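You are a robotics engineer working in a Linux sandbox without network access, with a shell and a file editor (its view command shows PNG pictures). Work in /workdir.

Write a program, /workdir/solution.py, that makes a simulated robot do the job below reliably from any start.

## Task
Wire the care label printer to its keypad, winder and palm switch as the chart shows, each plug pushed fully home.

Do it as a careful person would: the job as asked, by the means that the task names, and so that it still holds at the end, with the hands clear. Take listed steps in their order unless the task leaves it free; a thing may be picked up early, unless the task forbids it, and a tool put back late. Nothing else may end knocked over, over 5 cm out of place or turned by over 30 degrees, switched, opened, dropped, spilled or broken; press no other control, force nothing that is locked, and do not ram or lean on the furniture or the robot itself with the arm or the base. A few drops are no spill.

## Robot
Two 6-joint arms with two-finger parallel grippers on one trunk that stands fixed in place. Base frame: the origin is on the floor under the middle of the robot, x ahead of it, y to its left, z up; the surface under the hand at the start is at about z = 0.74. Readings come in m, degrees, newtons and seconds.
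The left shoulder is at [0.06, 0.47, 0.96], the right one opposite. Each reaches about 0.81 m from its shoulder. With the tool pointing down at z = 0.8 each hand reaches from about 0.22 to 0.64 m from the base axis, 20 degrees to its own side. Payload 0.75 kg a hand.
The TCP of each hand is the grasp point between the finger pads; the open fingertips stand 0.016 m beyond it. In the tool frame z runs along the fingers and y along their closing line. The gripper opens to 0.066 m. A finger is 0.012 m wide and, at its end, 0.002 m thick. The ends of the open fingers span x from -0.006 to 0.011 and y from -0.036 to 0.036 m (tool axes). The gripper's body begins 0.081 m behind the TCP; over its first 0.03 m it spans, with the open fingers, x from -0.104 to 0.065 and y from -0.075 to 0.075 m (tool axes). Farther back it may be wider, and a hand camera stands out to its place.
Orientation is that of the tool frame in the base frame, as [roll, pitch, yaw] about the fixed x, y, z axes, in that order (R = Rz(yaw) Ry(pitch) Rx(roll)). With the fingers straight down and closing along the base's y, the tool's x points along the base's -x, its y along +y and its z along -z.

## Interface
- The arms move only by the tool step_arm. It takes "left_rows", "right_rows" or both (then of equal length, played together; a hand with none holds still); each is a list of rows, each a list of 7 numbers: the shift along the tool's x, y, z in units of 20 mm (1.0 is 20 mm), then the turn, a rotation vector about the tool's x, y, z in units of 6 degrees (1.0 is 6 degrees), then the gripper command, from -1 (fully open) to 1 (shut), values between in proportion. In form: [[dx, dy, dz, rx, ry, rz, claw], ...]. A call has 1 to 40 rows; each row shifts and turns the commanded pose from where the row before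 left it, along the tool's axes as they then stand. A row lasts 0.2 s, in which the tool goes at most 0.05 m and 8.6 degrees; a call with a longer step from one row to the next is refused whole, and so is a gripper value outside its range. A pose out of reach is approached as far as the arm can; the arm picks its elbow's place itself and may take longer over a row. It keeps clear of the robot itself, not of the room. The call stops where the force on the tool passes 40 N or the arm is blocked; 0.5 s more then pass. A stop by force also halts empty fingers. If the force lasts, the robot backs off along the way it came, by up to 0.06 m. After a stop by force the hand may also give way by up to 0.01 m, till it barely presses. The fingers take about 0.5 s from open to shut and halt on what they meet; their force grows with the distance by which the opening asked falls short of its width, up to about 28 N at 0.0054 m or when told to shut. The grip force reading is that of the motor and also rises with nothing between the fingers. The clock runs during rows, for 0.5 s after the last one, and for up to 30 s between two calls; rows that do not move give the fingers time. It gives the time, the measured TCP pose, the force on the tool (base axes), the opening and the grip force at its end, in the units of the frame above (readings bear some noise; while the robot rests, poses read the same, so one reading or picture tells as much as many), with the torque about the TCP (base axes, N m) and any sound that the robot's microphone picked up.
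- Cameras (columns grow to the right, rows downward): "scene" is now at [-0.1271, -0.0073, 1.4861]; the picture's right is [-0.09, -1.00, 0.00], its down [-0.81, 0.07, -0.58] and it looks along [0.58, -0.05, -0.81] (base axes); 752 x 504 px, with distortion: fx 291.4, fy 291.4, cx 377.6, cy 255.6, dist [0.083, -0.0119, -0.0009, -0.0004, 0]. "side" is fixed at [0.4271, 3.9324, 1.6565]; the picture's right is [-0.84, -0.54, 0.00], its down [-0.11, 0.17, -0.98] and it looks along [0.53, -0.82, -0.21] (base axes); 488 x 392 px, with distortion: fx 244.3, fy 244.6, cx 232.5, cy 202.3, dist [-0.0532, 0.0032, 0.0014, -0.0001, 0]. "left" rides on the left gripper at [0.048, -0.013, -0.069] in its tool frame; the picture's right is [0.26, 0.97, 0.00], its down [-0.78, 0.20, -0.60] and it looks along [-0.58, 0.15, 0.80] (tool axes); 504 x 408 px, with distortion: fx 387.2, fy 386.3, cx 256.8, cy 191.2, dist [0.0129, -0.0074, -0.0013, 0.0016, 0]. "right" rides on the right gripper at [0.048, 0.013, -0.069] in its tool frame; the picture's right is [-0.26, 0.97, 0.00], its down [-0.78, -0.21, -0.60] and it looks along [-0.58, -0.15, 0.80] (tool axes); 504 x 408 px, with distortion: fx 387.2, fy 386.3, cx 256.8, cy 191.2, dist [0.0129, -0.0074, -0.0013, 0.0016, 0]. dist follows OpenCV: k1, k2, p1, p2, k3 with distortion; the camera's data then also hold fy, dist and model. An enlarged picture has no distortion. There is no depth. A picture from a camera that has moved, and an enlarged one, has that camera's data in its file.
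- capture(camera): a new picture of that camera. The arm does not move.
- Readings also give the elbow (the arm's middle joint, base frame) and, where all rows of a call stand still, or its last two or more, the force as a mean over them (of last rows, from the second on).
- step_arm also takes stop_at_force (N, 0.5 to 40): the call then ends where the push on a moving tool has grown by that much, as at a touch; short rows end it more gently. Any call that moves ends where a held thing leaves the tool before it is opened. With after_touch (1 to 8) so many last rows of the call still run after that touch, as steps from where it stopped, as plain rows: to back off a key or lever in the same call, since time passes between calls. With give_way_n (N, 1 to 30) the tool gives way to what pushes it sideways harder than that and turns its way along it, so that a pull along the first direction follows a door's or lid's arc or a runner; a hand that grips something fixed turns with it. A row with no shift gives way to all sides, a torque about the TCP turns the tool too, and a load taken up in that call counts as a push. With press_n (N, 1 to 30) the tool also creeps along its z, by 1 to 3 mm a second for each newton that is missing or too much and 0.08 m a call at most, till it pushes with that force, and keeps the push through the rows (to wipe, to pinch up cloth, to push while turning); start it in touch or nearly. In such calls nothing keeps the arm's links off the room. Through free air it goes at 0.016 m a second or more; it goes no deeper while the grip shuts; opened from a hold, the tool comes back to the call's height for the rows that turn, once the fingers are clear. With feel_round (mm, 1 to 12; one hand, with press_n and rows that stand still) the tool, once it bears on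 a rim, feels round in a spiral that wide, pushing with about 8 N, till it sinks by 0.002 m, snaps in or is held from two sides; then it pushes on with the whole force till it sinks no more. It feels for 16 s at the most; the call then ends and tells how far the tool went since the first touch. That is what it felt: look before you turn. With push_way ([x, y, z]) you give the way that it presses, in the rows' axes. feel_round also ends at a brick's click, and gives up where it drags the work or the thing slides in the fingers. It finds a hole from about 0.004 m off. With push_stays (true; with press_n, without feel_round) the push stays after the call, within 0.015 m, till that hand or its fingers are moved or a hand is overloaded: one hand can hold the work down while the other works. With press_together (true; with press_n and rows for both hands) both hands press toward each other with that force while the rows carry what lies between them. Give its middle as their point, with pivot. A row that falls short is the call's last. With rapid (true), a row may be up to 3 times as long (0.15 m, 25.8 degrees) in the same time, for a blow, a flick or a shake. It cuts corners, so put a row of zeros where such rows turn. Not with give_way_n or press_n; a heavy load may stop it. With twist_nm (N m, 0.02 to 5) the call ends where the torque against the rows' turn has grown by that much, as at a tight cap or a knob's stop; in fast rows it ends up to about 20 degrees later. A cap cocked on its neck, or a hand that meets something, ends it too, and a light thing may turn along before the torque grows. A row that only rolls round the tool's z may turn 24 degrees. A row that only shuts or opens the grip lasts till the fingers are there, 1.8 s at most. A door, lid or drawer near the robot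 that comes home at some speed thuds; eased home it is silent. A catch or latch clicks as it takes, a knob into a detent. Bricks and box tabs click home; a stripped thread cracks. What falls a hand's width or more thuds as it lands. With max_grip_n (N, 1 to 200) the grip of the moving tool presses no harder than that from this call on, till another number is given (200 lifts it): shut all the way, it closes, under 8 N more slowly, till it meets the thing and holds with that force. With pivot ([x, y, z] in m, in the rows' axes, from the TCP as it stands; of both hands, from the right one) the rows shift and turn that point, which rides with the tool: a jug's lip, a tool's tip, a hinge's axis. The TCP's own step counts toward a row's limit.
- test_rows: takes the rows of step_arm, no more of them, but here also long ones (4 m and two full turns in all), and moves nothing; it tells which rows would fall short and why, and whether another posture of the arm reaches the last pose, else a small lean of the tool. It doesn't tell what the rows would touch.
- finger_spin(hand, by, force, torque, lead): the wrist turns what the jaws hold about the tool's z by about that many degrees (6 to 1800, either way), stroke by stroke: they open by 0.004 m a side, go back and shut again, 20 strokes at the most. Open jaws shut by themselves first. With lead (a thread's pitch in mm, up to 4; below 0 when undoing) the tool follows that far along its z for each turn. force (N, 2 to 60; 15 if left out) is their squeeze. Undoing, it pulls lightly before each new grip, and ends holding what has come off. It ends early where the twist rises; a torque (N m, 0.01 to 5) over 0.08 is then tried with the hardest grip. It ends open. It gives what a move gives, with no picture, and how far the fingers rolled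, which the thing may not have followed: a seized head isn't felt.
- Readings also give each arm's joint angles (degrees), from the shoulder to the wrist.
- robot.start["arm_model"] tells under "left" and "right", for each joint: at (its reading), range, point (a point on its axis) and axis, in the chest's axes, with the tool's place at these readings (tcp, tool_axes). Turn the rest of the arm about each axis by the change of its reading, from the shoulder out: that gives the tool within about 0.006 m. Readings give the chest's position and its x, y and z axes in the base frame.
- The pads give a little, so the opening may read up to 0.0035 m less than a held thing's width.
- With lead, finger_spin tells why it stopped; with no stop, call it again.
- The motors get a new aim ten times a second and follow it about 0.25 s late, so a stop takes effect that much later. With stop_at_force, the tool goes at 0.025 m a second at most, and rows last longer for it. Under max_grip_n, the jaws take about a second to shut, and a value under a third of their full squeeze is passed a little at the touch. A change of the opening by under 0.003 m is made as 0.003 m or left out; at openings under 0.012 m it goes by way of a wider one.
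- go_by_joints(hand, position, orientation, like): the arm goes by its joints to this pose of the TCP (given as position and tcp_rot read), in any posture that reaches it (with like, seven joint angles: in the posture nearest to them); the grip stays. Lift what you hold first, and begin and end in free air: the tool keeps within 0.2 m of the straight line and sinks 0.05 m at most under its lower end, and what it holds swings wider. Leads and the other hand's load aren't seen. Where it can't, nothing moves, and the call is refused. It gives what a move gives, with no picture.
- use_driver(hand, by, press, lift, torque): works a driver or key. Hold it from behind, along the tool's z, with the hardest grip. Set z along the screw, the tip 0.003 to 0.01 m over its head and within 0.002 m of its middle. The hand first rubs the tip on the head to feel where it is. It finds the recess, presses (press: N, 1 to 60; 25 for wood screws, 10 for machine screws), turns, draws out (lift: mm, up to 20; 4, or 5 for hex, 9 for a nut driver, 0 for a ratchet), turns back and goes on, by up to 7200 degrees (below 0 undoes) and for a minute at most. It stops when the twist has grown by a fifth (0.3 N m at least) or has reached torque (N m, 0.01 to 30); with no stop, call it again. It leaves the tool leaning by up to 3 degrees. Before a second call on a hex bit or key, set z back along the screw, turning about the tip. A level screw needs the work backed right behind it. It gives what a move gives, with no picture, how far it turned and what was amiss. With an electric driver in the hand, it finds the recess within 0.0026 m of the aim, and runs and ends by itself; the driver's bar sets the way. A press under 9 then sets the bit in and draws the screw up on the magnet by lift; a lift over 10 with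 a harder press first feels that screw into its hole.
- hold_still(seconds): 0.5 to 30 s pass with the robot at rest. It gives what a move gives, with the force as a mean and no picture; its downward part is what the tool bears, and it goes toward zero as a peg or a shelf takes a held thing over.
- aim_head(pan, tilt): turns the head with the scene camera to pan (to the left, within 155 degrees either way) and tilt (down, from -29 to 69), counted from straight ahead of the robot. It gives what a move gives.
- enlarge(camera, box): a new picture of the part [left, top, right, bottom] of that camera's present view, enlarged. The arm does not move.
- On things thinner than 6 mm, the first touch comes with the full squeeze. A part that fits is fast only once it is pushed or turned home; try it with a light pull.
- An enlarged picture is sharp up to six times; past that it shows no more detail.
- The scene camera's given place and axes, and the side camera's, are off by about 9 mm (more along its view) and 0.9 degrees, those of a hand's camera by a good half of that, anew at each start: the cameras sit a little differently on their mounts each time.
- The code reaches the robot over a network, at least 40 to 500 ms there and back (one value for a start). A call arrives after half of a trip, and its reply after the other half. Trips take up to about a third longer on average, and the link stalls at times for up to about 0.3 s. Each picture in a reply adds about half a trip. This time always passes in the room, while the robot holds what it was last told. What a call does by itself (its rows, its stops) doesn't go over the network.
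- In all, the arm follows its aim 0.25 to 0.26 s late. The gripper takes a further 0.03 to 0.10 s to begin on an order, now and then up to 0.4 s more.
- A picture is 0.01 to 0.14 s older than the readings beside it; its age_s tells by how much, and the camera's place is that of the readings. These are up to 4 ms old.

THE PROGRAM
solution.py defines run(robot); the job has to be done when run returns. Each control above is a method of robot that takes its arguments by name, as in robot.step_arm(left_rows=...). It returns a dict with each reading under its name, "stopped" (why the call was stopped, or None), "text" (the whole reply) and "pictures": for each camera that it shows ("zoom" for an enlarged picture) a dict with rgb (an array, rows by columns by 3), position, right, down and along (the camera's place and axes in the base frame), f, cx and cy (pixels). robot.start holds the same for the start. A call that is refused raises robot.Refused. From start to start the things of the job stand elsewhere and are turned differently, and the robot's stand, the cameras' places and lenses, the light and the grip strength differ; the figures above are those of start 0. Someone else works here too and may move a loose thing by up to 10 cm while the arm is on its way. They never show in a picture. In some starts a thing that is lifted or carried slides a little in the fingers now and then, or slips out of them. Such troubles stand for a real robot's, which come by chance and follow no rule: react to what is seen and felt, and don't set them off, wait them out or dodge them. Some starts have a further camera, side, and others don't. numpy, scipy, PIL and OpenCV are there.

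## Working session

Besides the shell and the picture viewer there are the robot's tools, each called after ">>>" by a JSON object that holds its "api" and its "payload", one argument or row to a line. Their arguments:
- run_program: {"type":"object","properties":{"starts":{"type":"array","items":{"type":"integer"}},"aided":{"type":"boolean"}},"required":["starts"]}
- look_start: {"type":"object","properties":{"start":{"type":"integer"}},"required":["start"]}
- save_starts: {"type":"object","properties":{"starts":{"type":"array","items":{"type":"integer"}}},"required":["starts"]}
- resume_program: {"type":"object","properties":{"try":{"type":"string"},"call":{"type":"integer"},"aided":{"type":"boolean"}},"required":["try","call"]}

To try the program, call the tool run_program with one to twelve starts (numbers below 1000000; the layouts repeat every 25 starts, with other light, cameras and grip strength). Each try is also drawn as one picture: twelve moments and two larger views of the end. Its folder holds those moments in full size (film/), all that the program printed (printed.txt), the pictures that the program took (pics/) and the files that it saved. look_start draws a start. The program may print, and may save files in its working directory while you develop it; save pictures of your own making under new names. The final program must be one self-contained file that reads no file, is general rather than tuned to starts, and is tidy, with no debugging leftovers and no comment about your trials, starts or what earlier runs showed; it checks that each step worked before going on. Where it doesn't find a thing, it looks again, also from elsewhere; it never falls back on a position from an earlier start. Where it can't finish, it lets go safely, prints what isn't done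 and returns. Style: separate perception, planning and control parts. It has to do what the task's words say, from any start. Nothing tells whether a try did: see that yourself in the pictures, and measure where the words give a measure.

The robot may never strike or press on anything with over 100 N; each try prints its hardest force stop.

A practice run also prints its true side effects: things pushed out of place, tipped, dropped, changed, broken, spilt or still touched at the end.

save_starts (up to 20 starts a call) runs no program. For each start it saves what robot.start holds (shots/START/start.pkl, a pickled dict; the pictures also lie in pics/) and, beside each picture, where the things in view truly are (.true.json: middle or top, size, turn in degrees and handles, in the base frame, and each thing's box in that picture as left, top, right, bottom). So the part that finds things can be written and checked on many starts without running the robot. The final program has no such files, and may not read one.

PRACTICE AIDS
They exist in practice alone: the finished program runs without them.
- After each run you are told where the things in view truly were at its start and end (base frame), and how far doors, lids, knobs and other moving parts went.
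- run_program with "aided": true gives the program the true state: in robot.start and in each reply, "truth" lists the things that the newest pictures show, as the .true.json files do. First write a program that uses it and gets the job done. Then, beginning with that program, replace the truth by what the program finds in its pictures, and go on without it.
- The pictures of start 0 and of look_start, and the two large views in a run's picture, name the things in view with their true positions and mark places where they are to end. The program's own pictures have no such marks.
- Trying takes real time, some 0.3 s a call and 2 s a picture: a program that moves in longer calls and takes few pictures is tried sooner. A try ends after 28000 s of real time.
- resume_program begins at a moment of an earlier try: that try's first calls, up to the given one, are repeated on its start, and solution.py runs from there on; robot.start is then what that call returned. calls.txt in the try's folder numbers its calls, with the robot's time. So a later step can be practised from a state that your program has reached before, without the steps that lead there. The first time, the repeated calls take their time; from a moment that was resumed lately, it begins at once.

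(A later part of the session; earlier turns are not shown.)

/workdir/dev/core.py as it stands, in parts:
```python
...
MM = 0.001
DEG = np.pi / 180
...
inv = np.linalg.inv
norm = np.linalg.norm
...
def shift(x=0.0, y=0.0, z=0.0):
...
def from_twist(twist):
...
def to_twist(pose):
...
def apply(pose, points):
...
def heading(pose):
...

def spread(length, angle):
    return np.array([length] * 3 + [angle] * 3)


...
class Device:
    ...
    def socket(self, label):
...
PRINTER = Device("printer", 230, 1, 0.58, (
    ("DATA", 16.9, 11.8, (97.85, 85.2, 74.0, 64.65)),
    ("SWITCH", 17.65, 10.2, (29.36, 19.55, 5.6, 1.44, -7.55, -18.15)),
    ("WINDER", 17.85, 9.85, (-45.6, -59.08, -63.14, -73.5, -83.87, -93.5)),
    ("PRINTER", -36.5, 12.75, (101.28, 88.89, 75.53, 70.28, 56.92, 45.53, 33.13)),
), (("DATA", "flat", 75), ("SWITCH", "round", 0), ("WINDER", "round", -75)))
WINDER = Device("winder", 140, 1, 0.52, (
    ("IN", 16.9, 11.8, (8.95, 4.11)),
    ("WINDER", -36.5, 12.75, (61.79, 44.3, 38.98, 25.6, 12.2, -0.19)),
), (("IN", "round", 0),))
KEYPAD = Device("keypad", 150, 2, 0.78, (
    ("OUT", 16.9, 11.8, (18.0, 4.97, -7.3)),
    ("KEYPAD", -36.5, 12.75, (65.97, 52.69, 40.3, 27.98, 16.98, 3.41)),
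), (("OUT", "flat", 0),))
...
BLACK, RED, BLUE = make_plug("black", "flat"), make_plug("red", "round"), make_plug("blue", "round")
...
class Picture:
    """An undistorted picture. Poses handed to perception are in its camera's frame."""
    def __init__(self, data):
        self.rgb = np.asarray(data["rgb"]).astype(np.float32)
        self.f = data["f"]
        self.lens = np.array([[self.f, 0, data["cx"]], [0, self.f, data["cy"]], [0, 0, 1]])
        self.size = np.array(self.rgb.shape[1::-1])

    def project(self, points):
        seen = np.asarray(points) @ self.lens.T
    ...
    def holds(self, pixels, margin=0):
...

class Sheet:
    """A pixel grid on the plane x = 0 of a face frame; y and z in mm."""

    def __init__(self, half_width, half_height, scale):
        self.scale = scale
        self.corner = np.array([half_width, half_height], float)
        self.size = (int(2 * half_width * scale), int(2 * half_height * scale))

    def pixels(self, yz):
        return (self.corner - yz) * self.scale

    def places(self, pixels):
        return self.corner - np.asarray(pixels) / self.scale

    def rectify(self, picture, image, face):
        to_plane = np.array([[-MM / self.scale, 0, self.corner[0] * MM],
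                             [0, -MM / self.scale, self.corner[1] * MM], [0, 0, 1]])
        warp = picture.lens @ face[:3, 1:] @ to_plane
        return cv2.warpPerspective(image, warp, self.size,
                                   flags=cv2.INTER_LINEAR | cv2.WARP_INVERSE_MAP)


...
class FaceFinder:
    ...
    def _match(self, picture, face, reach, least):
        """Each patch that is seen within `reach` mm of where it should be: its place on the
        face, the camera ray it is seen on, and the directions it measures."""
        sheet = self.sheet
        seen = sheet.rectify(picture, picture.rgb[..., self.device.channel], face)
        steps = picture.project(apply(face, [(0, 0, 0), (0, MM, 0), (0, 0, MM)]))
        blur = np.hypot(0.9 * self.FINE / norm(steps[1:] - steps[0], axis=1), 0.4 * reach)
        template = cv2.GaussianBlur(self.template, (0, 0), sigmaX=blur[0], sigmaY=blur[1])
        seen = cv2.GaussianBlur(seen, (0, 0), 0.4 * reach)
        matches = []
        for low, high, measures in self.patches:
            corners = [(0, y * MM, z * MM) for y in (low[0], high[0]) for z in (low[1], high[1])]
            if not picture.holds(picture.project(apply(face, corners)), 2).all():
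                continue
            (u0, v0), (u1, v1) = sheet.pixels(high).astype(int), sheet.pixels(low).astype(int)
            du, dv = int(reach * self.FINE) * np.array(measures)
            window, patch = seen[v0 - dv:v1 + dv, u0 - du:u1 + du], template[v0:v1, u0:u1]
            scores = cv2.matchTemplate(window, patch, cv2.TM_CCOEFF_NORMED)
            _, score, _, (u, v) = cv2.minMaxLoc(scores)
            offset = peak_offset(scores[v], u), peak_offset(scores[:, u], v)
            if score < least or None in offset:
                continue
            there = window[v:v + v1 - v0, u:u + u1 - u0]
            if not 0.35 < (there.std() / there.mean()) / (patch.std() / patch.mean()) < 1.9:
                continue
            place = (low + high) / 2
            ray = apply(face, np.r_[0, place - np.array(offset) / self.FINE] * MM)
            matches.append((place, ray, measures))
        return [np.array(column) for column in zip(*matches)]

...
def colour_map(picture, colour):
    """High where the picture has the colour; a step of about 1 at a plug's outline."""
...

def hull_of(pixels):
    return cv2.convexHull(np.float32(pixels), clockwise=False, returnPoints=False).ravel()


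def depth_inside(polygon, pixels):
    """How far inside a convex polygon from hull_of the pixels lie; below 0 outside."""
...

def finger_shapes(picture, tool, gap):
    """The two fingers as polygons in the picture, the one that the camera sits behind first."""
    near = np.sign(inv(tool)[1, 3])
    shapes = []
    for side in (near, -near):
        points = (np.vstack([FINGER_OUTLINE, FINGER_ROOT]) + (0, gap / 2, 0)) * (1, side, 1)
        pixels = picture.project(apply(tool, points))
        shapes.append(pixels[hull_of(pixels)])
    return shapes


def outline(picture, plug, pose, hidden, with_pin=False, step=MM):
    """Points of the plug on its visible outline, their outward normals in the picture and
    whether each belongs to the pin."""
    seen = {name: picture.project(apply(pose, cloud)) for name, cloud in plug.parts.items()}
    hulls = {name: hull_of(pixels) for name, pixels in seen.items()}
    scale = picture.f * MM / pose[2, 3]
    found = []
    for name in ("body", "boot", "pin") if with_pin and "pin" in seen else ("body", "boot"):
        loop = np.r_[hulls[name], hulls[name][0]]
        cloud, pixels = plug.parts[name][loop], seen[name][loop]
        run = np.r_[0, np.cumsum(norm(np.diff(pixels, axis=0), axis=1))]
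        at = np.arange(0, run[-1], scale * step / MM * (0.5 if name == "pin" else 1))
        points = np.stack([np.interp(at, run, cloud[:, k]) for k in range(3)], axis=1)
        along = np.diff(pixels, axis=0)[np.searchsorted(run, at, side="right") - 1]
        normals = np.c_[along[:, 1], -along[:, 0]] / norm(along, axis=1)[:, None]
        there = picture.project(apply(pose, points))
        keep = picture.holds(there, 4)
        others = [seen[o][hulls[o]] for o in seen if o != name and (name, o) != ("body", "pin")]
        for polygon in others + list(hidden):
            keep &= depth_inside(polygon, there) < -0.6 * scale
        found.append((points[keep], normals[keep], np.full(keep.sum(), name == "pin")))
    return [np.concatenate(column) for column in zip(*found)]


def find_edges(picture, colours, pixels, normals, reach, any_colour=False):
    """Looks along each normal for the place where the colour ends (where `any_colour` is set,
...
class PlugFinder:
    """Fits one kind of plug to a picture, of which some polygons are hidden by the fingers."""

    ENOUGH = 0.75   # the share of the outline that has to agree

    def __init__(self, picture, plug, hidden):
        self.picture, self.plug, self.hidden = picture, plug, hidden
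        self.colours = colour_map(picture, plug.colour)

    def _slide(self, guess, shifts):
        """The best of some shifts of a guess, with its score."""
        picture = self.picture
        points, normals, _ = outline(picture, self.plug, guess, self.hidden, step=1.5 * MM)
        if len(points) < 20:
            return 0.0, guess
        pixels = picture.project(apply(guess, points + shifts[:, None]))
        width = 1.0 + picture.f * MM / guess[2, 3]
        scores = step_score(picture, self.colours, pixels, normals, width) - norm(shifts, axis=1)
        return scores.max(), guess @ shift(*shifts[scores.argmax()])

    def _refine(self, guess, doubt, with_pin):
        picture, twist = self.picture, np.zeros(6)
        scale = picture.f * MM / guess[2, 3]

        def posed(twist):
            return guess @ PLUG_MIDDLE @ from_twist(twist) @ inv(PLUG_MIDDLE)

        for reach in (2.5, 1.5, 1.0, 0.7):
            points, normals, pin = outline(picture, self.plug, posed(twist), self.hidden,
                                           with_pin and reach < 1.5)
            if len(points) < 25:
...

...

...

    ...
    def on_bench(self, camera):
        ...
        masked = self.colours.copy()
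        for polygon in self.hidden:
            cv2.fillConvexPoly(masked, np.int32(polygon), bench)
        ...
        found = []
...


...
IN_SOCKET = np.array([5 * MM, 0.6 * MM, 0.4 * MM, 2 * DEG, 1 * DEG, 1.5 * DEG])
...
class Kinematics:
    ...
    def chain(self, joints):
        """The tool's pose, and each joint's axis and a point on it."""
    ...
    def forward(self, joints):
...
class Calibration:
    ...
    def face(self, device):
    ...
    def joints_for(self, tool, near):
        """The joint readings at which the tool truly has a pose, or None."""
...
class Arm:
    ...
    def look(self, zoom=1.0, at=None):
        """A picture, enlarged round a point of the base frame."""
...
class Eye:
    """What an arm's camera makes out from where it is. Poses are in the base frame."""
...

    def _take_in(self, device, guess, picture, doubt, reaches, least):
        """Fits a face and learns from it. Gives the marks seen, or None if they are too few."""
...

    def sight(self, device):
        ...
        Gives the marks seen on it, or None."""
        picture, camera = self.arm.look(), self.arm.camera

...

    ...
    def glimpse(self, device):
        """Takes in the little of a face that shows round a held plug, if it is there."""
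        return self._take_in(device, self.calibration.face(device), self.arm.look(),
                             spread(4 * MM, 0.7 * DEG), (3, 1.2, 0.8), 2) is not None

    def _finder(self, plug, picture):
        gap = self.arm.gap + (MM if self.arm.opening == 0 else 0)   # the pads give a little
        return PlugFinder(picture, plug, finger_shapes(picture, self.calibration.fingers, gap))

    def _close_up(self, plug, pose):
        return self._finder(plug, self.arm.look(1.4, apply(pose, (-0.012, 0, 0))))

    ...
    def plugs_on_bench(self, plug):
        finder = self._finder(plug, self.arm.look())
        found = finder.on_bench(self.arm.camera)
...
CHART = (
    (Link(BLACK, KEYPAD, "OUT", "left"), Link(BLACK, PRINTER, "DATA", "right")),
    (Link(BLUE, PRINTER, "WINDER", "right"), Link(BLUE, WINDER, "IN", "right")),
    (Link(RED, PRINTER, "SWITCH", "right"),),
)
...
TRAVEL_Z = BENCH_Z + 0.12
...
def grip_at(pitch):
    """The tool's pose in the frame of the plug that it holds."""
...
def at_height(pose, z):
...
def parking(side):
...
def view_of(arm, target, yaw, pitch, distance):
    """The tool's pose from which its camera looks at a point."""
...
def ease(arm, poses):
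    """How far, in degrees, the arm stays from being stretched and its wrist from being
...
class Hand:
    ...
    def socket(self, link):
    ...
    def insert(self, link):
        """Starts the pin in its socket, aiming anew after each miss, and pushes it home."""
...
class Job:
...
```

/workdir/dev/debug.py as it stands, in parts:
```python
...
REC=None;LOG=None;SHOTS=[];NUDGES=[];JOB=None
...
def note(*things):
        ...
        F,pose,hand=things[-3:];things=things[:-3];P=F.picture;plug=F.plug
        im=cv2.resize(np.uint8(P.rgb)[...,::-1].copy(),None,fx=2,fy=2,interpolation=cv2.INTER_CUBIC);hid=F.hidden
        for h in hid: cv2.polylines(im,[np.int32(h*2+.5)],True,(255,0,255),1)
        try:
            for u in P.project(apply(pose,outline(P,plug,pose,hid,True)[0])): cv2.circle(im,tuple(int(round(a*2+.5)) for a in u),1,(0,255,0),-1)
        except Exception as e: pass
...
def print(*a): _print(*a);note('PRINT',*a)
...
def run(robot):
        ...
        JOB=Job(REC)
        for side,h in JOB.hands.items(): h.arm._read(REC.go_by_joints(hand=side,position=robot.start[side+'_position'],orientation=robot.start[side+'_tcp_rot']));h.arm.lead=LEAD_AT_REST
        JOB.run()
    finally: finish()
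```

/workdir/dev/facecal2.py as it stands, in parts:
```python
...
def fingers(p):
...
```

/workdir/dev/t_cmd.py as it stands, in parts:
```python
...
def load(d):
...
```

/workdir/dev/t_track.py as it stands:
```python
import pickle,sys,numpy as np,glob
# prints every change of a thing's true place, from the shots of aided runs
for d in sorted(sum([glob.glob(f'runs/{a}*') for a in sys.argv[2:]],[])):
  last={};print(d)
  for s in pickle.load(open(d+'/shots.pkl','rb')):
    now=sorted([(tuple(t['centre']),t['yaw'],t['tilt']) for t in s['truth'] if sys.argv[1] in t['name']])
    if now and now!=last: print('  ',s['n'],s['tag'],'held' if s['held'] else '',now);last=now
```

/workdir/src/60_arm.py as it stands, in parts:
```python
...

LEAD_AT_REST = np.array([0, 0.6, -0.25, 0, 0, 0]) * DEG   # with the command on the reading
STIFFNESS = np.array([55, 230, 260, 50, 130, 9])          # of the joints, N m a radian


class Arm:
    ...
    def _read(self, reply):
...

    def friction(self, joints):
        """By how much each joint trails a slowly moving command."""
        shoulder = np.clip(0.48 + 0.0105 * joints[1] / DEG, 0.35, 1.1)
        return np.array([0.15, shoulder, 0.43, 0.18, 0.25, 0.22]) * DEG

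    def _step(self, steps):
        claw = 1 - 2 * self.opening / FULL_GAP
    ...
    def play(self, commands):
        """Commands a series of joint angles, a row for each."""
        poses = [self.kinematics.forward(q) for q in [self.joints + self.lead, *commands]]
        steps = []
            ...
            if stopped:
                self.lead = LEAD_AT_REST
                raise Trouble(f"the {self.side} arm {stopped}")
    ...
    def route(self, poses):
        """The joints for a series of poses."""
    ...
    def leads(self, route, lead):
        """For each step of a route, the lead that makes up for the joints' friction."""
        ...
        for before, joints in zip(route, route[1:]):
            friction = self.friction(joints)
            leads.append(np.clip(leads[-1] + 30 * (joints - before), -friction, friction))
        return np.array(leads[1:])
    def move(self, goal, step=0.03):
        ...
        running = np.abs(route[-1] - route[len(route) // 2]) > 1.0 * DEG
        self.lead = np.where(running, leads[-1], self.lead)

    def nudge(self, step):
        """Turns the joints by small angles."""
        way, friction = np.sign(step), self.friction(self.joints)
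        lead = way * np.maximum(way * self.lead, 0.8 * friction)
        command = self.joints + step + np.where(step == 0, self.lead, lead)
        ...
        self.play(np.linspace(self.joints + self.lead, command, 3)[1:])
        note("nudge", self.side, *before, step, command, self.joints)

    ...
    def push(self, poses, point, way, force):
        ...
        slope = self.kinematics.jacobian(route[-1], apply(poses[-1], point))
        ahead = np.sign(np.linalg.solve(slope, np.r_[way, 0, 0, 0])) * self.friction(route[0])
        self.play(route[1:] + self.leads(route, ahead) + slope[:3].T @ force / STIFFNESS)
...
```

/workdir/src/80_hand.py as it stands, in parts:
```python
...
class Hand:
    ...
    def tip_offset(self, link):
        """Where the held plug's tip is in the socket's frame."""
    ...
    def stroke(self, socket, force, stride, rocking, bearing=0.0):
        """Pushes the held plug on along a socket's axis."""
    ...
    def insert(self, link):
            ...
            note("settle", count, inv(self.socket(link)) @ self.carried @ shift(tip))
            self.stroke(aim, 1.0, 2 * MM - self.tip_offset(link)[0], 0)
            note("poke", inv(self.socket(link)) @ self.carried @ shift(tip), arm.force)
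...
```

```bash
cd /workdir
python3 - <<'EOF'
def sub(path, old, new):
    s=open(path).read(); assert s.count(old)==1,(path,old,s.count(old)); open(path,'w').write(s.replace(old,new))
sub('src/60_arm.py','''LEAD_AT_REST = np.array([0, 0.6, -0.25, 0, 0, 0]) * DEG   # with the command on the reading
STIFFNESS = np.array([55, 230, 260, 50, 130, 9])          # of the joints, N m a radian
''','''STIFFNESS = np.array([55, 230, 260, 50, 130, 9])    # of the joints, in N m a radian


def friction(joints):
    """By how much each joint trails a slowly moving command."""
    shoulder = np.clip(0.48 + 0.0105 * joints[1] / DEG, 0.35, 1.1)
    return np.array([0.15, shoulder, 0.43, 0.18, 0.22, 0.18]) * DEG


def sag(joints):
    """By how much the arm's weight takes each joint past its command."""
    return np.array([0, friction(joints)[1] + 0.3 * DEG, 0.35 * DEG, 0, 0, 0])
''')
sub('src/60_arm.py','''    def friction(self, joints):
        """By how much each joint trails a slowly moving command."""
        shoulder = np.clip(0.48 + 0.0105 * joints[1] / DEG, 0.35, 1.1)
        return np.array([0.15, shoulder, 0.43, 0.18, 0.25, 0.22]) * DEG

''','')
sub('src/60_arm.py','''[self.kinematics.forward(q) for q in [self''','''[self.kinematics.forward(q - sag(q)) for q in [self''')
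sub('src/60_arm.py','self.lead = LEAD_AT_REST','self.lead = sag(self.joints)')
sub('src/60_arm.py','''            friction = self.friction(joints)
            leads.append(np.clip(leads[-1] + 30 * (joints - before), -friction, friction))''','''            most = friction(joints)
            leads.append(np.clip(leads[-1] + 30 * (joints - before), -most, most))''')
sub('src/60_arm.py','''        self.lead = np.where(running, leads[-1], self.lead)''','''        self.lead = self.lead + 0.35 * running * (leads[-1] - self.lead)
        self._bound_lead()

    def _bound_lead(self):
        """In free air no joint rests much farther from its command than its friction allows."""
        most = friction(self.joints) + 0.3 * DEG
        self.lead = np.clip(self.lead, -most, most)''')
sub('src/60_arm.py','''        way, friction = np.sign(step), self.friction(self.joints)
        lead = way * np.maximum(way * self.lead, 0.8 * friction)''','''        way = np.sign(step)
        lead = way * np.maximum(way * self.lead, 0.8 * friction(self.joints))''')
sub('src/60_arm.py','''        note("nudge"''','''        self._bound_lead()
        note("nudge"''')
sub('src/60_arm.py','self.friction(route[0])','friction(route[0])')
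sub('src/80_hand.py','self.stroke(aim, 1.0, 2 * MM - self.tip_offset(link)[0], 0)','self.stroke(aim, 0, 3 * MM - self.tip_offset(link)[0], 0)')
sub('dev/debug.py','''        for side,h in JOB.hands.items(): h.arm._read(REC.go_by_joints(hand=side,position=robot.start[side+'_position'],orientation=robot.start[side+'_tcp_rot']));h.arm.lead=LEAD_AT_REST
''','')
EOF
grep -n "face winder" runs/028_start13/log.txt runs/026_start9/log.txt runs/026_start6/log.txt | cut -c1-120; ls runs/028_start13/pics | wc -l; ls runs/028_start13/pics | head -5; cat runs/028_start13/pics/$(ls runs/028_start13/pics | grep json | tail -1); grep -c enlarge runs/028_start13/calls.txt
```

```text
runs/028_start13/log.txt:7:20 32.5 face winder 5 9 [-8.8  3.8  6.1  0.5 -2.1 -4.6]
runs/028_start13/log.txt:8:22 35.0 face winder 3 9 [-0.4 -2.3 -0.8  0.  -0.1 -0.2]
runs/028_start13/log.txt:9:25 39.2 face winder 3 9 [-0.1 -0.8  0.6 -0.3 -0.1 -0.1]
runs/028_start13/log.txt:94:196 311.8 face winder 3 6 [ 2.9 -0.1 -2.7  0.5  2.1  0.6]
runs/028_start13/log.txt:97:199 314.1 face winder 3 8 [-3.9  1.   3.  -0.1 -1.  -0.4]
runs/028_start13/log.txt:108:219 341.1 face winder 2 3 [ 0.6 -0.1 -0.3 -0.2 -0.1 -0.1]
runs/028_start13/log.txt:110:222 343.2 face winder 2 3 [ 0.2  0.5 -0.6  0.   0.1 -0.3]
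runs/028_start13/log.txt:128:243 383.1 face winder 3 3 [ 5.5 -1.  -3.2  0.9  1.6  1.7]
runs/026_start9/log.txt:6:21 34.5 face winder 5 9 [-21.2   2.5  13.7  -0.6  -1.5  -5.9]
runs/026_start9/log.txt:7:23 37.3 face winder 3 9 [ 0.7 -1.7 -1.5  0.1  0.1  0.1]
runs/026_start9/log.txt:8:26 41.4 face winder 3 9 [-0.1  1.1 -0.1  0.1  0.1  0.2]
runs/026_start9/log.txt:113:196 321.6 face winder 3 9 [ 0.1 -1.  -1.1 -0.   0.5  0.2]
runs/026_start9/log.txt:123:217 351.0 face winder 2 3 [-0.5  0.2  0.4 -0.1 -0.  -0.3]
runs/026_start9/log.txt:125:220 353.1 face winder 2 2 [-1.4 -0.1  0.5 -0.1  0.6 -0.3]
runs/026_start9/log.txt:143:245 397.0 face winder 3 6 [ 3.4 -0.5 -1.8  0.4  1.3  0.5]
runs/026_start9/log.txt:164:273 444.1 face winder 3 6 [ 3.7 -1.1  0.3  0.2  0.3  0.4]
runs/026_start9/log.txt:181:300 485.6 face winder 3 6 [ 4.6 -3.7  1.4 -0.3 -0.6  0.8]
runs/026_start6/log.txt:6:21 33.8 face winder 5 9 [ 1.4 -0.1  0.3 -0.4 -1.6  2.2]
runs/026_start6/log.txt:7:23 36.4 face winder 3 9 [ 0.6 -1.4 -0.4  0.1 -0.1 -0. ]
runs/026_start6/log.txt:8:26 40.4 face winder 3 9 [ 0.5 -0.7  0.9 -0.1 -0.1 -0.1]
runs/026_start6/log.txt:145:267 431.0 face winder 3 8 [-0.1  1.5  1.5  0.1 -0.1  0.1]
runs/026_start6/log.txt:155:287 456.0 face winder 2 3 [ 0.3 -0.1 -0.7 -0.1  0.  -0.2]
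runs/026_start6/log.txt:157:290 457.9 face winder 2 3 [ 0.4 -0.2  0.3 -0.   0.  -0.4]
runs/026_start6/log.txt:181:317 510.9 face winder 3 5 [ 2.4 -0.  -2.2  0.5  1.6  0.6]
168
000_left.json
000_left.png
000_right.json
000_right.png
000_scene.json
{"position": [0.3888, -0.1112, 0.8836], "right": [0.3396, 0.9361, 0.0907], "down": [0.5878, -0.2866, 0.7566], "along": [0.7343, -0.2036, -0.6475], "f": 543.1, "cx": 285.7, "cy": 242.6, "age_s": 0.032}80
```

```bash
cd /workdir; cat > dev/pic.py <<'EOF'
import glob,json,cv2,numpy as np
def pic_of(d,n):
    """file of the picture taken in call n"""
    calls=[l.split() for l in open(d+'/calls.txt')];k=[int(c[0]) for c in calls if c[-1]=='enlarge'].index(n)
    return sorted(glob.glob(d+'/pics/*_zoom.png'))[k]
def data_of(d,n):
    f=pic_of(d,n);j=json.load(open(f[:-3]+'json'));j['rgb']=cv2.imread(f)[...,::-1].copy();return j
if __name__=='__main__':
    import sys;print(*[pic_of('/workdir/runs/'+sys.argv[1],int(n)) for n in sys.argv[2:]])
EOF
ROT=1 python3 dev/mont.py v/a.jpg 3 $(python3 dev/pic.py 028_start13 196 243) $(python3 dev/pic.py 026_start9 245) $(python3 dev/pic.py 028_start10 96) $(python3 dev/pic.py 026_start9 90) $(python3 dev/pic.py 026_start8 100)
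```

```text
(no output)
```

View /workdir/v/a.jpg

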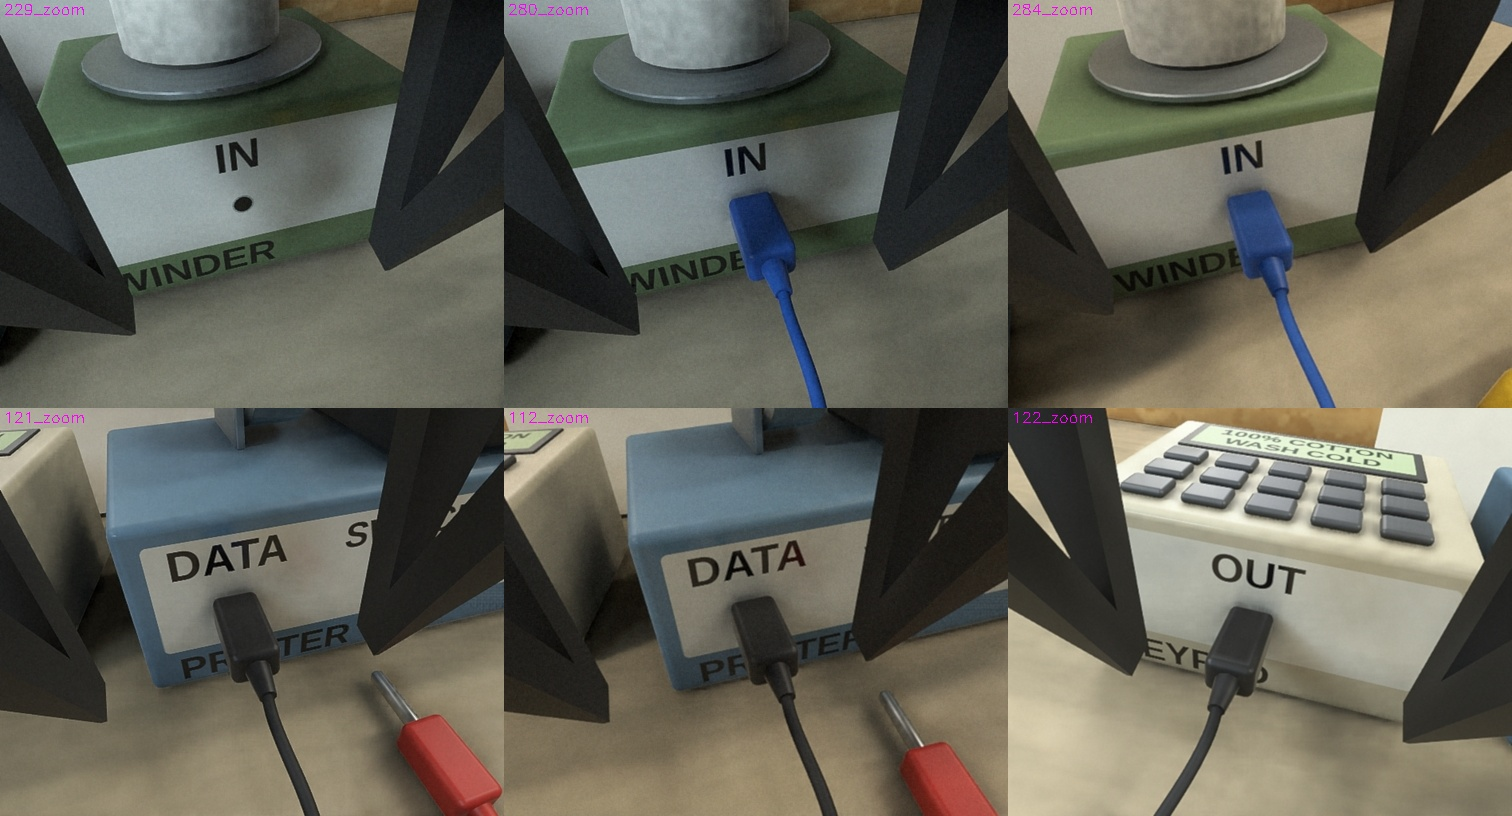

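```bash
cd /workdir; python3 - <<'EOF'
def sub(path, old, new, n=1):
    s=open(path).read(); assert s.count(old)==n,(path,old,s.count(old)); open(path,'w').write(s.replace(old,new))
s=open('src/40_plugs.py').read();a=s.index('def hull_of');b=s.index('def finger_shapes');helpers=s[a:b];open('src/40_plugs.py','w').write(s[:a]+s[b:])
sub('src/10_geometry.py','def spread(',helpers+'def spread(')
sub('src/30_faces.py','''        self.size = np.array(self.rgb.shape[1::-1])
''','''        self.size = np.array(self.rgb.shape[1::-1])
        self.hidden = []    # convex polygons that the fingers cover
''')
sub('src/30_faces.py','''

class Sheet:''','''
    def shows(self, pixels, margin):
        """Which pixels lie inside the picture and off the fingers, both by a margin."""
        return np.all([self.holds(pixels, margin)]
                      + [depth_inside(shape, pixels) < -margin for shape in self.hidden], axis=0)


class Sheet:''')
sub('src/30_faces.py','picture.holds(picture.project(apply(face, corners)), 2).all()','picture.shows(picture.project(apply(face, corners)), 2).all()')
sub('src/40_plugs.py','def outline(picture, plug, pose, hidden, with_pin','def outline(picture, plug, pose, with_pin')
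sub('src/40_plugs.py','''        keep = picture.holds(there, 4)
        others = [seen[o][hulls[o]] for o in seen if o != name and (name, o) != ("body", "pin")]
        for polygon in others + list(hidden):
            keep &= depth_inside(polygon, there) < -0.6 * scale
''','''        keep = picture.shows(there, 0.6 * scale)
        for other in seen:
            if other != name and (name, other) != ("body", "pin"):
                keep &= depth_inside(seen[other][hulls[other]], there) < -0.6 * scale
''')
sub('src/45_plugfit.py','''to a picture, of which some polygons are hidden by the fingers."""''','''to a picture."""''')
sub('src/45_plugfit.py','''plug, hidden):
        self.picture, self.plug, self.hidden = picture, plug, hidden''','''plug):
        self.picture, self.plug = picture, plug''')
sub('src/45_plugfit.py','guess, self.hidden, step','guess, step')
sub('src/45_plugfit.py','''posed(twist), self.hidden,
''','''posed(twist),
''')
sub('src/45_plugfit.py','in self.hidden:','in self.picture.hidden:')
sub('src/65_eye.py','''    def _finder(self, plug, picture):
        gap = self.arm.gap + (MM if self.arm.opening == 0 else 0)   # the pads give a little
        return PlugFinder(picture, plug, finger_shapes(picture, self.calibration.fingers, gap))

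''','')
sub('src/65_eye.py','''    def _take_in(''','''    def _look(self, zoom=1.0, at=None):
        picture = self.arm.look(zoom, at)
        gap = self.arm.gap + (MM if self.arm.opening == 0 else 0)   # the pads give a little
        picture.hidden = finger_shapes(picture, self.calibration.fingers, gap)
        return picture

    def _take_in(''')
sub('src/65_eye.py','picture, camera = self.arm.look(), self','picture, camera = self._look(), self')
sub('src/65_eye.py','face(device), self.arm.look(),','face(device), self._look(),')
sub('src/65_eye.py','self._finder(plug, self.arm.look(1.4, apply(pose, (-0.012, 0, 0))))','PlugFinder(self._look(1.4, apply(pose, (-0.012, 0, 0))), plug)')
sub('src/65_eye.py','self._finder(plug, self.arm.look())','PlugFinder(self._look(), plug)')
sub('dev/debug.py','hid=F.hidden','hid=P.hidden')
sub('dev/debug.py','outline(P,plug,pose,hid,True)','outline(P,plug,pose,True)')
EOF
dev/build.sh dev/debug.py
cat > dev/t_face2.py <<'EOF'
import pickle,sys,glob;sys.path.insert(0,'dev')
from core import *
from pic import *
np.set_printoptions(precision=1, suppress=True, linewidth=220,floatmode='fixed',sign=' ')
PL={p.colour:p for p in (BLACK,RED,BLUE)};R=[]
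for d in sorted(sum([glob.glob(f'runs/{a}*') for a in sys.argv[1:]],[])):
  seen=set()
  for s in pickle.load(open(d+'/shots.pkl','rb')):
    if s['tag']!='plug' or s['held'] or s['gap']<.05 or s['share']<.5 or s['n'] in seen: continue
    seen.add(s['n']);w=s['camera']@s['pose'];pl=PL[s['colour']]
    if w[2,3]<.76: continue
    l=min([l for l in itertools.chain(*CHART) if l.device.name in s['faces']],key=lambda l:norm((s['faces'][l.device.name]@l.device.socket(l.label))[:3,3]-w[:3,3]))
    g=inv(s['camera'])@s['faces'][l.device.name];P=Picture(data_of(d,s['n']-1));P.hidden=finger_shapes(P,s['fingers'],s['gap'])
    Z=Picture(s);Z.hidden=finger_shapes(Z,s['fingers'],s['gap'])
    fit=Eye.FINDERS[l.device].fit(P,g,spread(.01,5*DEG),(6,3,1.2,.8))
    if not fit: print(d,s['n'],'none');continue
    so=fit[0]@l.device.socket(l.label)
    pose,sh=PlugFinder(Z,pl).fit([so@shift(-pl.pin_length/2)],(int(pl.pin_length*500)+2,1,0),IN_SOCKET,False)
    v=to_twist(inv(so)@pose)/spread(MM,DEG);R.append((l.label,v,sh))
    if abs(v[0]-.3)>.7 or sh<.8: print(d[5:],s['n'],l.label,len(fit[2]),to_twist(inv(g)@fit[0])/spread(MM,DEG),v,round(sh,2))
for k in sorted({r[0] for r in R}): V=np.array([np.r_[r[1],r[2]*10] for r in R if r[0]==k]);print(k,len(V),np.median(V,0),V.std(0))
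EOF
python3 dev/t_face2.py 026 028
```

```text
026_start0 164 DATA 6 [-0.1  0.0  0.0  0.0  0.0  0.0] [ 0.0 -0.6 -0.1 -2.5 -0.9 -0.5] 0.78
026_start5 89 OUT 5 [ 0.4  0.1 -0.3  0.1  0.3  0.0] [ 0.2  0.2  0.3  0.2 -0.8  0.1] 0.79
026_start5 263 IN 5 [-0.6  0.1  0.5  0.1 -0.1 -0.1] [-0.4  0.2  0.5  0.7 -0.4 -0.3] 0.98
026_start6 175 DATA 8 [ 0.1 -0.0 -0.1 -0.0  0.0  0.0] [-1.7  0.1  0.6 -0.4 -1.3 -0.4] 0.9
026_start8 101 OUT 4 [ 0.3  0.1 -0.2  0.0  0.2  0.0] [ 0.7  0.7 -0.2  2.5 -0.3  0.6] 0.77
026_start8 172 DATA 8 [ 0.0 -0.0 -0.0 -0.0  0.1  0.0] [-5.7 -0.1  0.1 -0.6 -0.9  0.3] 0.88
026_start9 91 DATA 6 [ 0.0 -0.0  0.0 -0.0  0.0 -0.0] [ 1.0 -0.3 -0.2 -2.5 -0.4 -0.4] 0.77
026_start9 138 OUT 5 [ 0.3  0.1 -0.2 -0.0  0.2  0.0] [-0.9  0.2  0.7 -0.6 -1.3  0.1] 0.93
026_start9 246 IN 5 [-1.4  0.0  1.1  0.0 -0.1 -0.4] [-0.7  0.3  0.8  2.4 -0.8 -0.3] 0.98
028_start10 97 DATA 8 [ 0.0  0.0 -0.0  0.1 -0.0  0.0] [-0.1 -0.9 -0.2 -4.0 -0.7 -1.0] 0.75
028_start10 172 OUT 5 [-0.1 -0.0  0.1  0.0 -0.0  0.0] [-0.5  0.5  0.2  0.9 -1.1  0.5] 0.81
028_start10 285 IN 5 [ 0.5 -0.0 -0.4  0.1  0.4  0.1] [-0.4  0.2  0.9  2.7 -0.8 -0.2] 0.99
028_start11 131 OUT 5 [ 0.3  0.1 -0.3 -0.1  0.3  0.0] [ 0.6  0.6 -0.0  0.9 -0.4  0.1] 0.77
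028_start11 176 DATA 8 [ 0.0 -0.0 -0.0 -0.0  0.0  0.0] [ 0.8 -0.4 -0.2 -2.0 -0.3 -0.4] 0.78
028_start13 189 WINDER 6 [-0.1  0.0  0.1 -0.1 -0.0  0.0] [ 0.6 -0.2 -0.1 -1.7 -0.4  0.2] 0.75
028_start14 127 OUT 5 [ 0.2  0.1 -0.2 -0.1  0.2  0.0] [-0.4  0.1  0.6 -2.0 -0.9 -0.2] 0.94
DATA 13 [ 0.0 -0.2  0.1 -0.6 -0.6 -0.4  8.7] [ 1.7  0.3  0.3  1.9  0.4  0.5  0.6]
IN 13 [-0.1  0.2  0.5  2.0 -0.4 -0.1  9.8] [ 0.4  0.1  0.2  1.0  0.4  0.3  0.1]
OUT 10 [-0.0  0.3  0.3 -0.5 -0.6  0.0  9.1] [ 0.5  0.2  0.3  1.5  0.5  0.4  0.7]
SWITCH 11 [ 0.4  0.2  0.3  1.6  0.2  0.0  9.8] [ 0.2  0.1  0.1  0.6  0.1  0.2  0.1]
WINDER 12 [ 0.4  0.2  0.2  0.9  0.1  0.2  9.6] [ 0.2  0.1  0.1  1.0  0.2  0.2  0.6]
```

```bash
cd /workdir; cat > dev/t_ov.py <<'EOF'
import pickle,sys,glob;sys.path.insert(0,'dev')
from core import *
PL={p.colour:p for p in (BLACK,RED,BLUE)};ims=[]
for a in sys.argv[1:]:
    d,n=a.split(':');s=[s for s in pickle.load(open(f'runs/{d}/shots.pkl','rb')) if s['n']==int(n)][0]
    P=Picture(s);P.hidden=finger_shapes(P,s['fingers'],s['gap']+MM*s['held']);pl=PL[s['colour']]
    pts,nor,pin=outline(P,pl,s['pose']);px=P.project(apply(s['pose'],pts));sc=P.f*MM/s['pose'][2,3]
    f,clear=find_edges(P,colour_map(P,pl.colour),px,nor,max(2,.7*sc),pin)
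    c=px.mean(0).astype(int);r=int(np.abs(px-c).max()+12);k=440/(2*r)
    im=cv2.warpAffine(np.uint8(255*(P.rgb[...,::-1]/255)**.6),np.array([[k,0,220-k*c[0]],[0,k,220-k*c[1]]]),(440,440),flags=cv2.INTER_CUBIC)
    for u,v,cl in zip(px,f,clear):
        cv2.circle(im,tuple(np.int32((u-c)*k+220)),1,(0,255,0) if cl else (0,0,255),-1)
        if cl: cv2.circle(im,tuple(np.int32((v-c)*k+220)),1,(0,255,255),-1)
    ims.append(im[::-1,::-1])
cv2.imwrite('v/a.jpg',np.hstack(ims))
EOF
python3 dev/t_ov.py 028_start10:97 026_start8:101 028_start13:189
```

```text
(no output)
```

View /workdir/v/a.jpg

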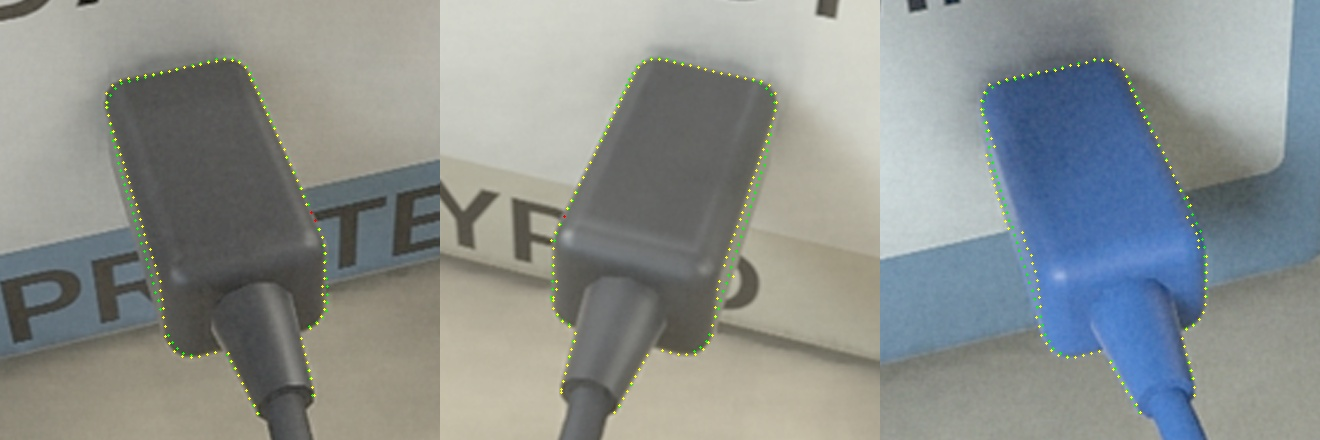

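```bash
cd /workdir; cat > dev/off.py <<'EOF'
import pickle,sys,glob;sys.path.insert(0,'/workdir/dev')
from core import *
np.set_printoptions(precision=1, suppress=True, linewidth=220)
DEVS={d.name:d for d in (PRINTER,WINDER,KEYPAD)};LINKS=list(itertools.chain(*CHART))
class Fake:
    def __init__(s,start): s.start=start
def job_at(tr,n=None):
    d='/workdir/runs/'+tr;n=n or min(int(f.split('/')[-1][:-4]) for f in glob.glob(d+'/snap/*'))
    S=pickle.load(open(f'{d}/snap/{n}.pkl','rb'));J=Job(Fake(pickle.load(open(d+'/start.pkl','rb'))));J.faces.update({DEVS[k]:v for k,v in S['faces'].items()})
    for side,h in J.hands.items():
        c,s=h.calibration,S['hands'][side];c.state=s['state'];c.covariance=s['cov'];c.fingers=s['fingers'];c.slots={DEVS[k]:v for k,v in s['slots'].items()}
    return J
EOF
python3 - <<'EOF'
import sys;sys.path.insert(0,'dev')
from off import *
J=job_at('028_start13');h=J.hands['left'];arm=h.arm;l=LINKS[0];so=h.socket(l);print(to_twist(so)/spread(MM,DEG),np.degrees(arm.kinematics.limits).T)
g=view_of(arm,apply(so,(-.01,0,0)),heading(so),12,.15);print(to_twist(g)[:3]/MM,ease(arm,[g]))
for p in (g,at_height(g,TRAVEL_Z),parking('left')):
    q=arm.calibration.joints_for(p,arm.working_joints);print(None if q is None else np.degrees(q))
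a=parking('left');way=to_twist(inv(a)@at_height(g,TRAVEL_Z));q=arm.calibration.joints_for(a,arm.working_joints)
for s in np.linspace(0,1,11):
    q=arm.calibration.joints_for(a@from_twist(way*s),q);print(s.round(1),None if q is None else np.degrees(q))
    if q is None: break
for pitch in range(12,60,4):
    t=so@grip_at(pitch);q=arm.calibration.joints_for(t,arm.working_joints);print(pitch,None if q is None else np.degrees(q),ease(arm,[t,at_height(t,TRAVEL_Z)]))
EOF
sed -n 100,112p runs/028_start13/calls.txt
```

```text
[535.6  79.9 785.    0.    0.   31. ] [[-175. -104.    2. -175. -105. -175.]
 [ 175.   70.  178.  175.  126.  175.]]
[494.5  44.3 818.8] 0.8087415815144183
[48.1 66.2 25.8 -8.2 85.1 81.4]
None
[ 23.3 -14.9 117.7   1.5  72.1  25.5]
0.0 [ 23.3 -14.9 117.7   1.5  72.1  25.5]
0.1 [ 28.   -9.1 114.7   0.3  69.1  33.7]
0.2 [ 31.9  -3.  110.8  -0.9  66.8  41.3]
0.3 [ 35.2   3.3 106.   -2.1  65.4  48.2]
0.4 [ 38.    9.8 100.2  -3.2  64.9  54.6]
0.5 [40.3 16.5 93.4 -4.3 65.3 60.4]
0.6 [42.4 23.5 85.4 -5.3 66.6 65.7]
0.7 [44.1 30.9 76.  -6.2 69.  70.5]
0.8 [45.6 39.  64.4 -6.9 72.8 74.8]
0.9 [46.9 48.9 49.  -7.5 78.8 78.3]
1.0 None
12 [44.5 66.4 29.6 -8.1 80.5 78.7] -7.527661870539347
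16 [ 45.9  64.7  33.5 -12.3  77.8  81.3] 0.8856972732279296
20 [ 47.2  63.7  36.5 -16.5  75.7  84. ] 5.634284529339528
24 [ 48.5  63.   38.9 -20.8  74.2  86.9] 9.15124661551392
28 [ 49.8  62.7  40.8 -25.2  73.2  89.9] 11.938444880677373
32 [ 51.   62.6  42.3 -29.6  72.5  93. ] 14.204015968180883
36 [ 52.2  62.9  43.4 -34.   72.3  96. ] 16.05717329713883
40 [ 53.4  63.4  44.2 -38.3  72.4  98.9] 17.561644157281663
44 [ 54.5  64.1  44.6 -42.6  72.9 101.8] 18.760314143405786
48 [ 55.5  65.1  44.8 -46.8  73.7 104.4] 19.68089716675407
52 [ 56.5  66.3  44.6 -50.8  74.7 106.9] 19.618101616537167
56 [ 57.3  67.7  44.2 -54.8  76.  109.1] 19.15564735538908
100 164.6 s enlarge
101 165.0 s enlarge
102 166.7 s step_arm
103 171.2 s step_arm
104 172.6 s step_arm
105 174.3 s step_arm
106 175.7 s step_arm
107 177.4 s step_arm
108 178.7 s step_arm
109 180.4 s step_arm
110 181.8 s step_arm
111 183.5 s step_arm
112 184.8 s step_arm
```

```bash
cd /workdir; awk '$1>=55 && $1<=80' runs/026_start6/log.txt | cut -c1-130; echo; awk '$1>=57 && $1<=72' runs/028_start14/log.txt | cut -c1-130; echo;  awk '$1>=112 && $1<=140' runs/028_start10/log.txt | cut -c1-130; python3 dev/t_track.py "black plug" 026_start6 | head -8; python3 dev/t_track.py "black plug" 028_start14 | head -9;  python3 dev/t_track.py "black plug" 028_start10 | awk '$1>110 && $1<145'
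```

```text
57 107.9 plug 1.0 [ 1.5  1.2 -0.6  1.   0.  -0.3]
59 110.0 plug 0.99 [-0.4  0.1  0.4  1.4 -0.8  0.4]
62 112.7 plug 0.92 [ 0.7  0.6  0.2  1.5 -1.5  0.1]
64 114.8 plug 0.88 [ 0.5 -1.3  0.5 -1.8 -0.9 -0.6]
67 119.8 plug 0.98 [-1.5  0.1  1.2  1.  -7.3  1.7]
67 119.8 PRINT black plug in OUT of the keypad: the plug has shifted in the fingers
78 138.9 face keypad 3 8 [ 0.3 -0.1  0.2 -0.1  0.2  0. ]
79 138.9 plug 0.0 [-0.  0. -0.  0.  0. -0.]
79 138.9 plug 0.22 [  4.6  -2.8  -1.4   1.6 -11.2  -0.6]
79 138.9 inspect black plug in OUT of the keypad None

59 113.2 plug 1.0 [-0.5 -0.6  0.3 -0.2 -0.4 -0.1]
61 115.4 plug 1.0 [-0.   0.3  0.2  0.8 -0.1  0.2]
65 119.5 plug 1.0 [-0.1 -0.   0.   1.2 -0.3  0.1]
67 121.6 plug 0.99 [ 0.   0.1 -0.  -0.7 -0.3 -0.1]
70 125.9 plug 0.99 [-0.4 -0.1  0.7  1.2 -7.9 -0. ]
70 125.9 PRINT black plug in OUT of the keypad: the plug has shifted in the fingers

112 212.7 plug 1.0 [-0.1 -0.2  0.1 -0.1  0.1 -0.2]
119 221.3 plug 1.0 [-0.2 -0.1 -0.   0.2 -0.3  0.2]
121 223.9 plug 0.96 [ 0.4 -1.1  0.9 -0.4 -1.6 -1.4]
123 229.5    stopped stopped in row 8 (left hand): the held thing left the tool; the commanded pose is now the measured one
123 229.5 PRINT black plug in OUT of the keypad: the left arm stopped in row 8 (left hand): the held thing left the tool; the comm
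129 238.2 face keypad 3 9 [-0.5  0.1 -0.2  0.1 -0.1 -0. ]
130 238.2 plug 0.0 [-0. -0. -0. -0.  0. -0.]
130 238.2 plug 0.18 [ 3.3  2.4 -1.3  4.6 -7.3 11.2]
130 238.2 inspect black plug in OUT of the keypad None
133 244.3 found 1.0 [515.4  88.4 748.1  -0.8  -0.1 -13.4]
137 252.3 plug 1.0 [-1.4 -2.2  0.  -0.1 -0.  -0.1]
139 254.8 plug 1.0 [-0.4  0.2  0.1 -0.3 -0.1  0.2]
runs/026_start6
   38 found  [((0.376, 0.138, 0.747), -65.0, 90), ((0.454, -0.03, 0.747), -65.0, 90)]
   64 plug held [((0.375, 0.138, 0.748), -66.0, 90), ((0.454, -0.03, 0.747), -65.0, 90)]
   67 plug held [((0.454, -0.031, 0.747), -59.0, 90), ((0.463, 0.06, 0.812), -83.0, 98)]
   79 plug  [((0.379, 0.135, 0.747), -65.0, 90), ((0.454, -0.031, 0.747), -60.0, 90)]
   99 plug held [((0.378, 0.136, 0.748), -64.0, 90), ((0.454, -0.031, 0.747), -60.0, 90)]
   102 plug held [((0.454, -0.031, 0.747), -61.0, 90), ((0.463, 0.065, 0.809), -84.0, 88)]
   105 plug held [((0.454, -0.032, 0.747), -57.0, 90), ((0.469, 0.057, 0.789), -84.0, 89)]
runs/028_start14
   40 found  [((0.412, 0.093, 0.747), -80.0, 90), ((0.443, -0.089, 0.747), -80.0, 90)]
   67 plug held [((0.412, 0.093, 0.748), -80.0, 90), ((0.443, -0.089, 0.747), -80.0, 90)]
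   70 plug held [((0.443, -0.089, 0.747), -80.0, 90), ((0.444, 0.064, 0.811), -80.0, 98)]
   82 plug  [((0.413, 0.093, 0.747), -83.0, 90), ((0.443, -0.089, 0.747), -80.0, 90)]
   102 plug held [((0.414, 0.093, 0.748), -82.0, 90), ((0.443, -0.089, 0.747), -80.0, 90)]
   105 plug held [((0.443, -0.089, 0.747), -81.0, 90), ((0.444, 0.065, 0.814), -79.0, 89)]
   108 plug held [((0.443, -0.089, 0.747), -81.0, 90), ((0.445, 0.064, 0.782), -79.0, 89)]
   111 plug held [((0.443, -0.089, 0.747), -79.0, 90), ((0.459, 0.067, 0.784), -79.0, 90)]
   121 plug held [((0.401, 0.081, 0.748), -105.0, 91), ((0.482, -0.067, 0.784), -90.0, 92)]
   130 plug  [((0.482, -0.067, 0.784), -90.0, 92), ((0.492, 0.091, 0.747), -104.0, 90)]
```

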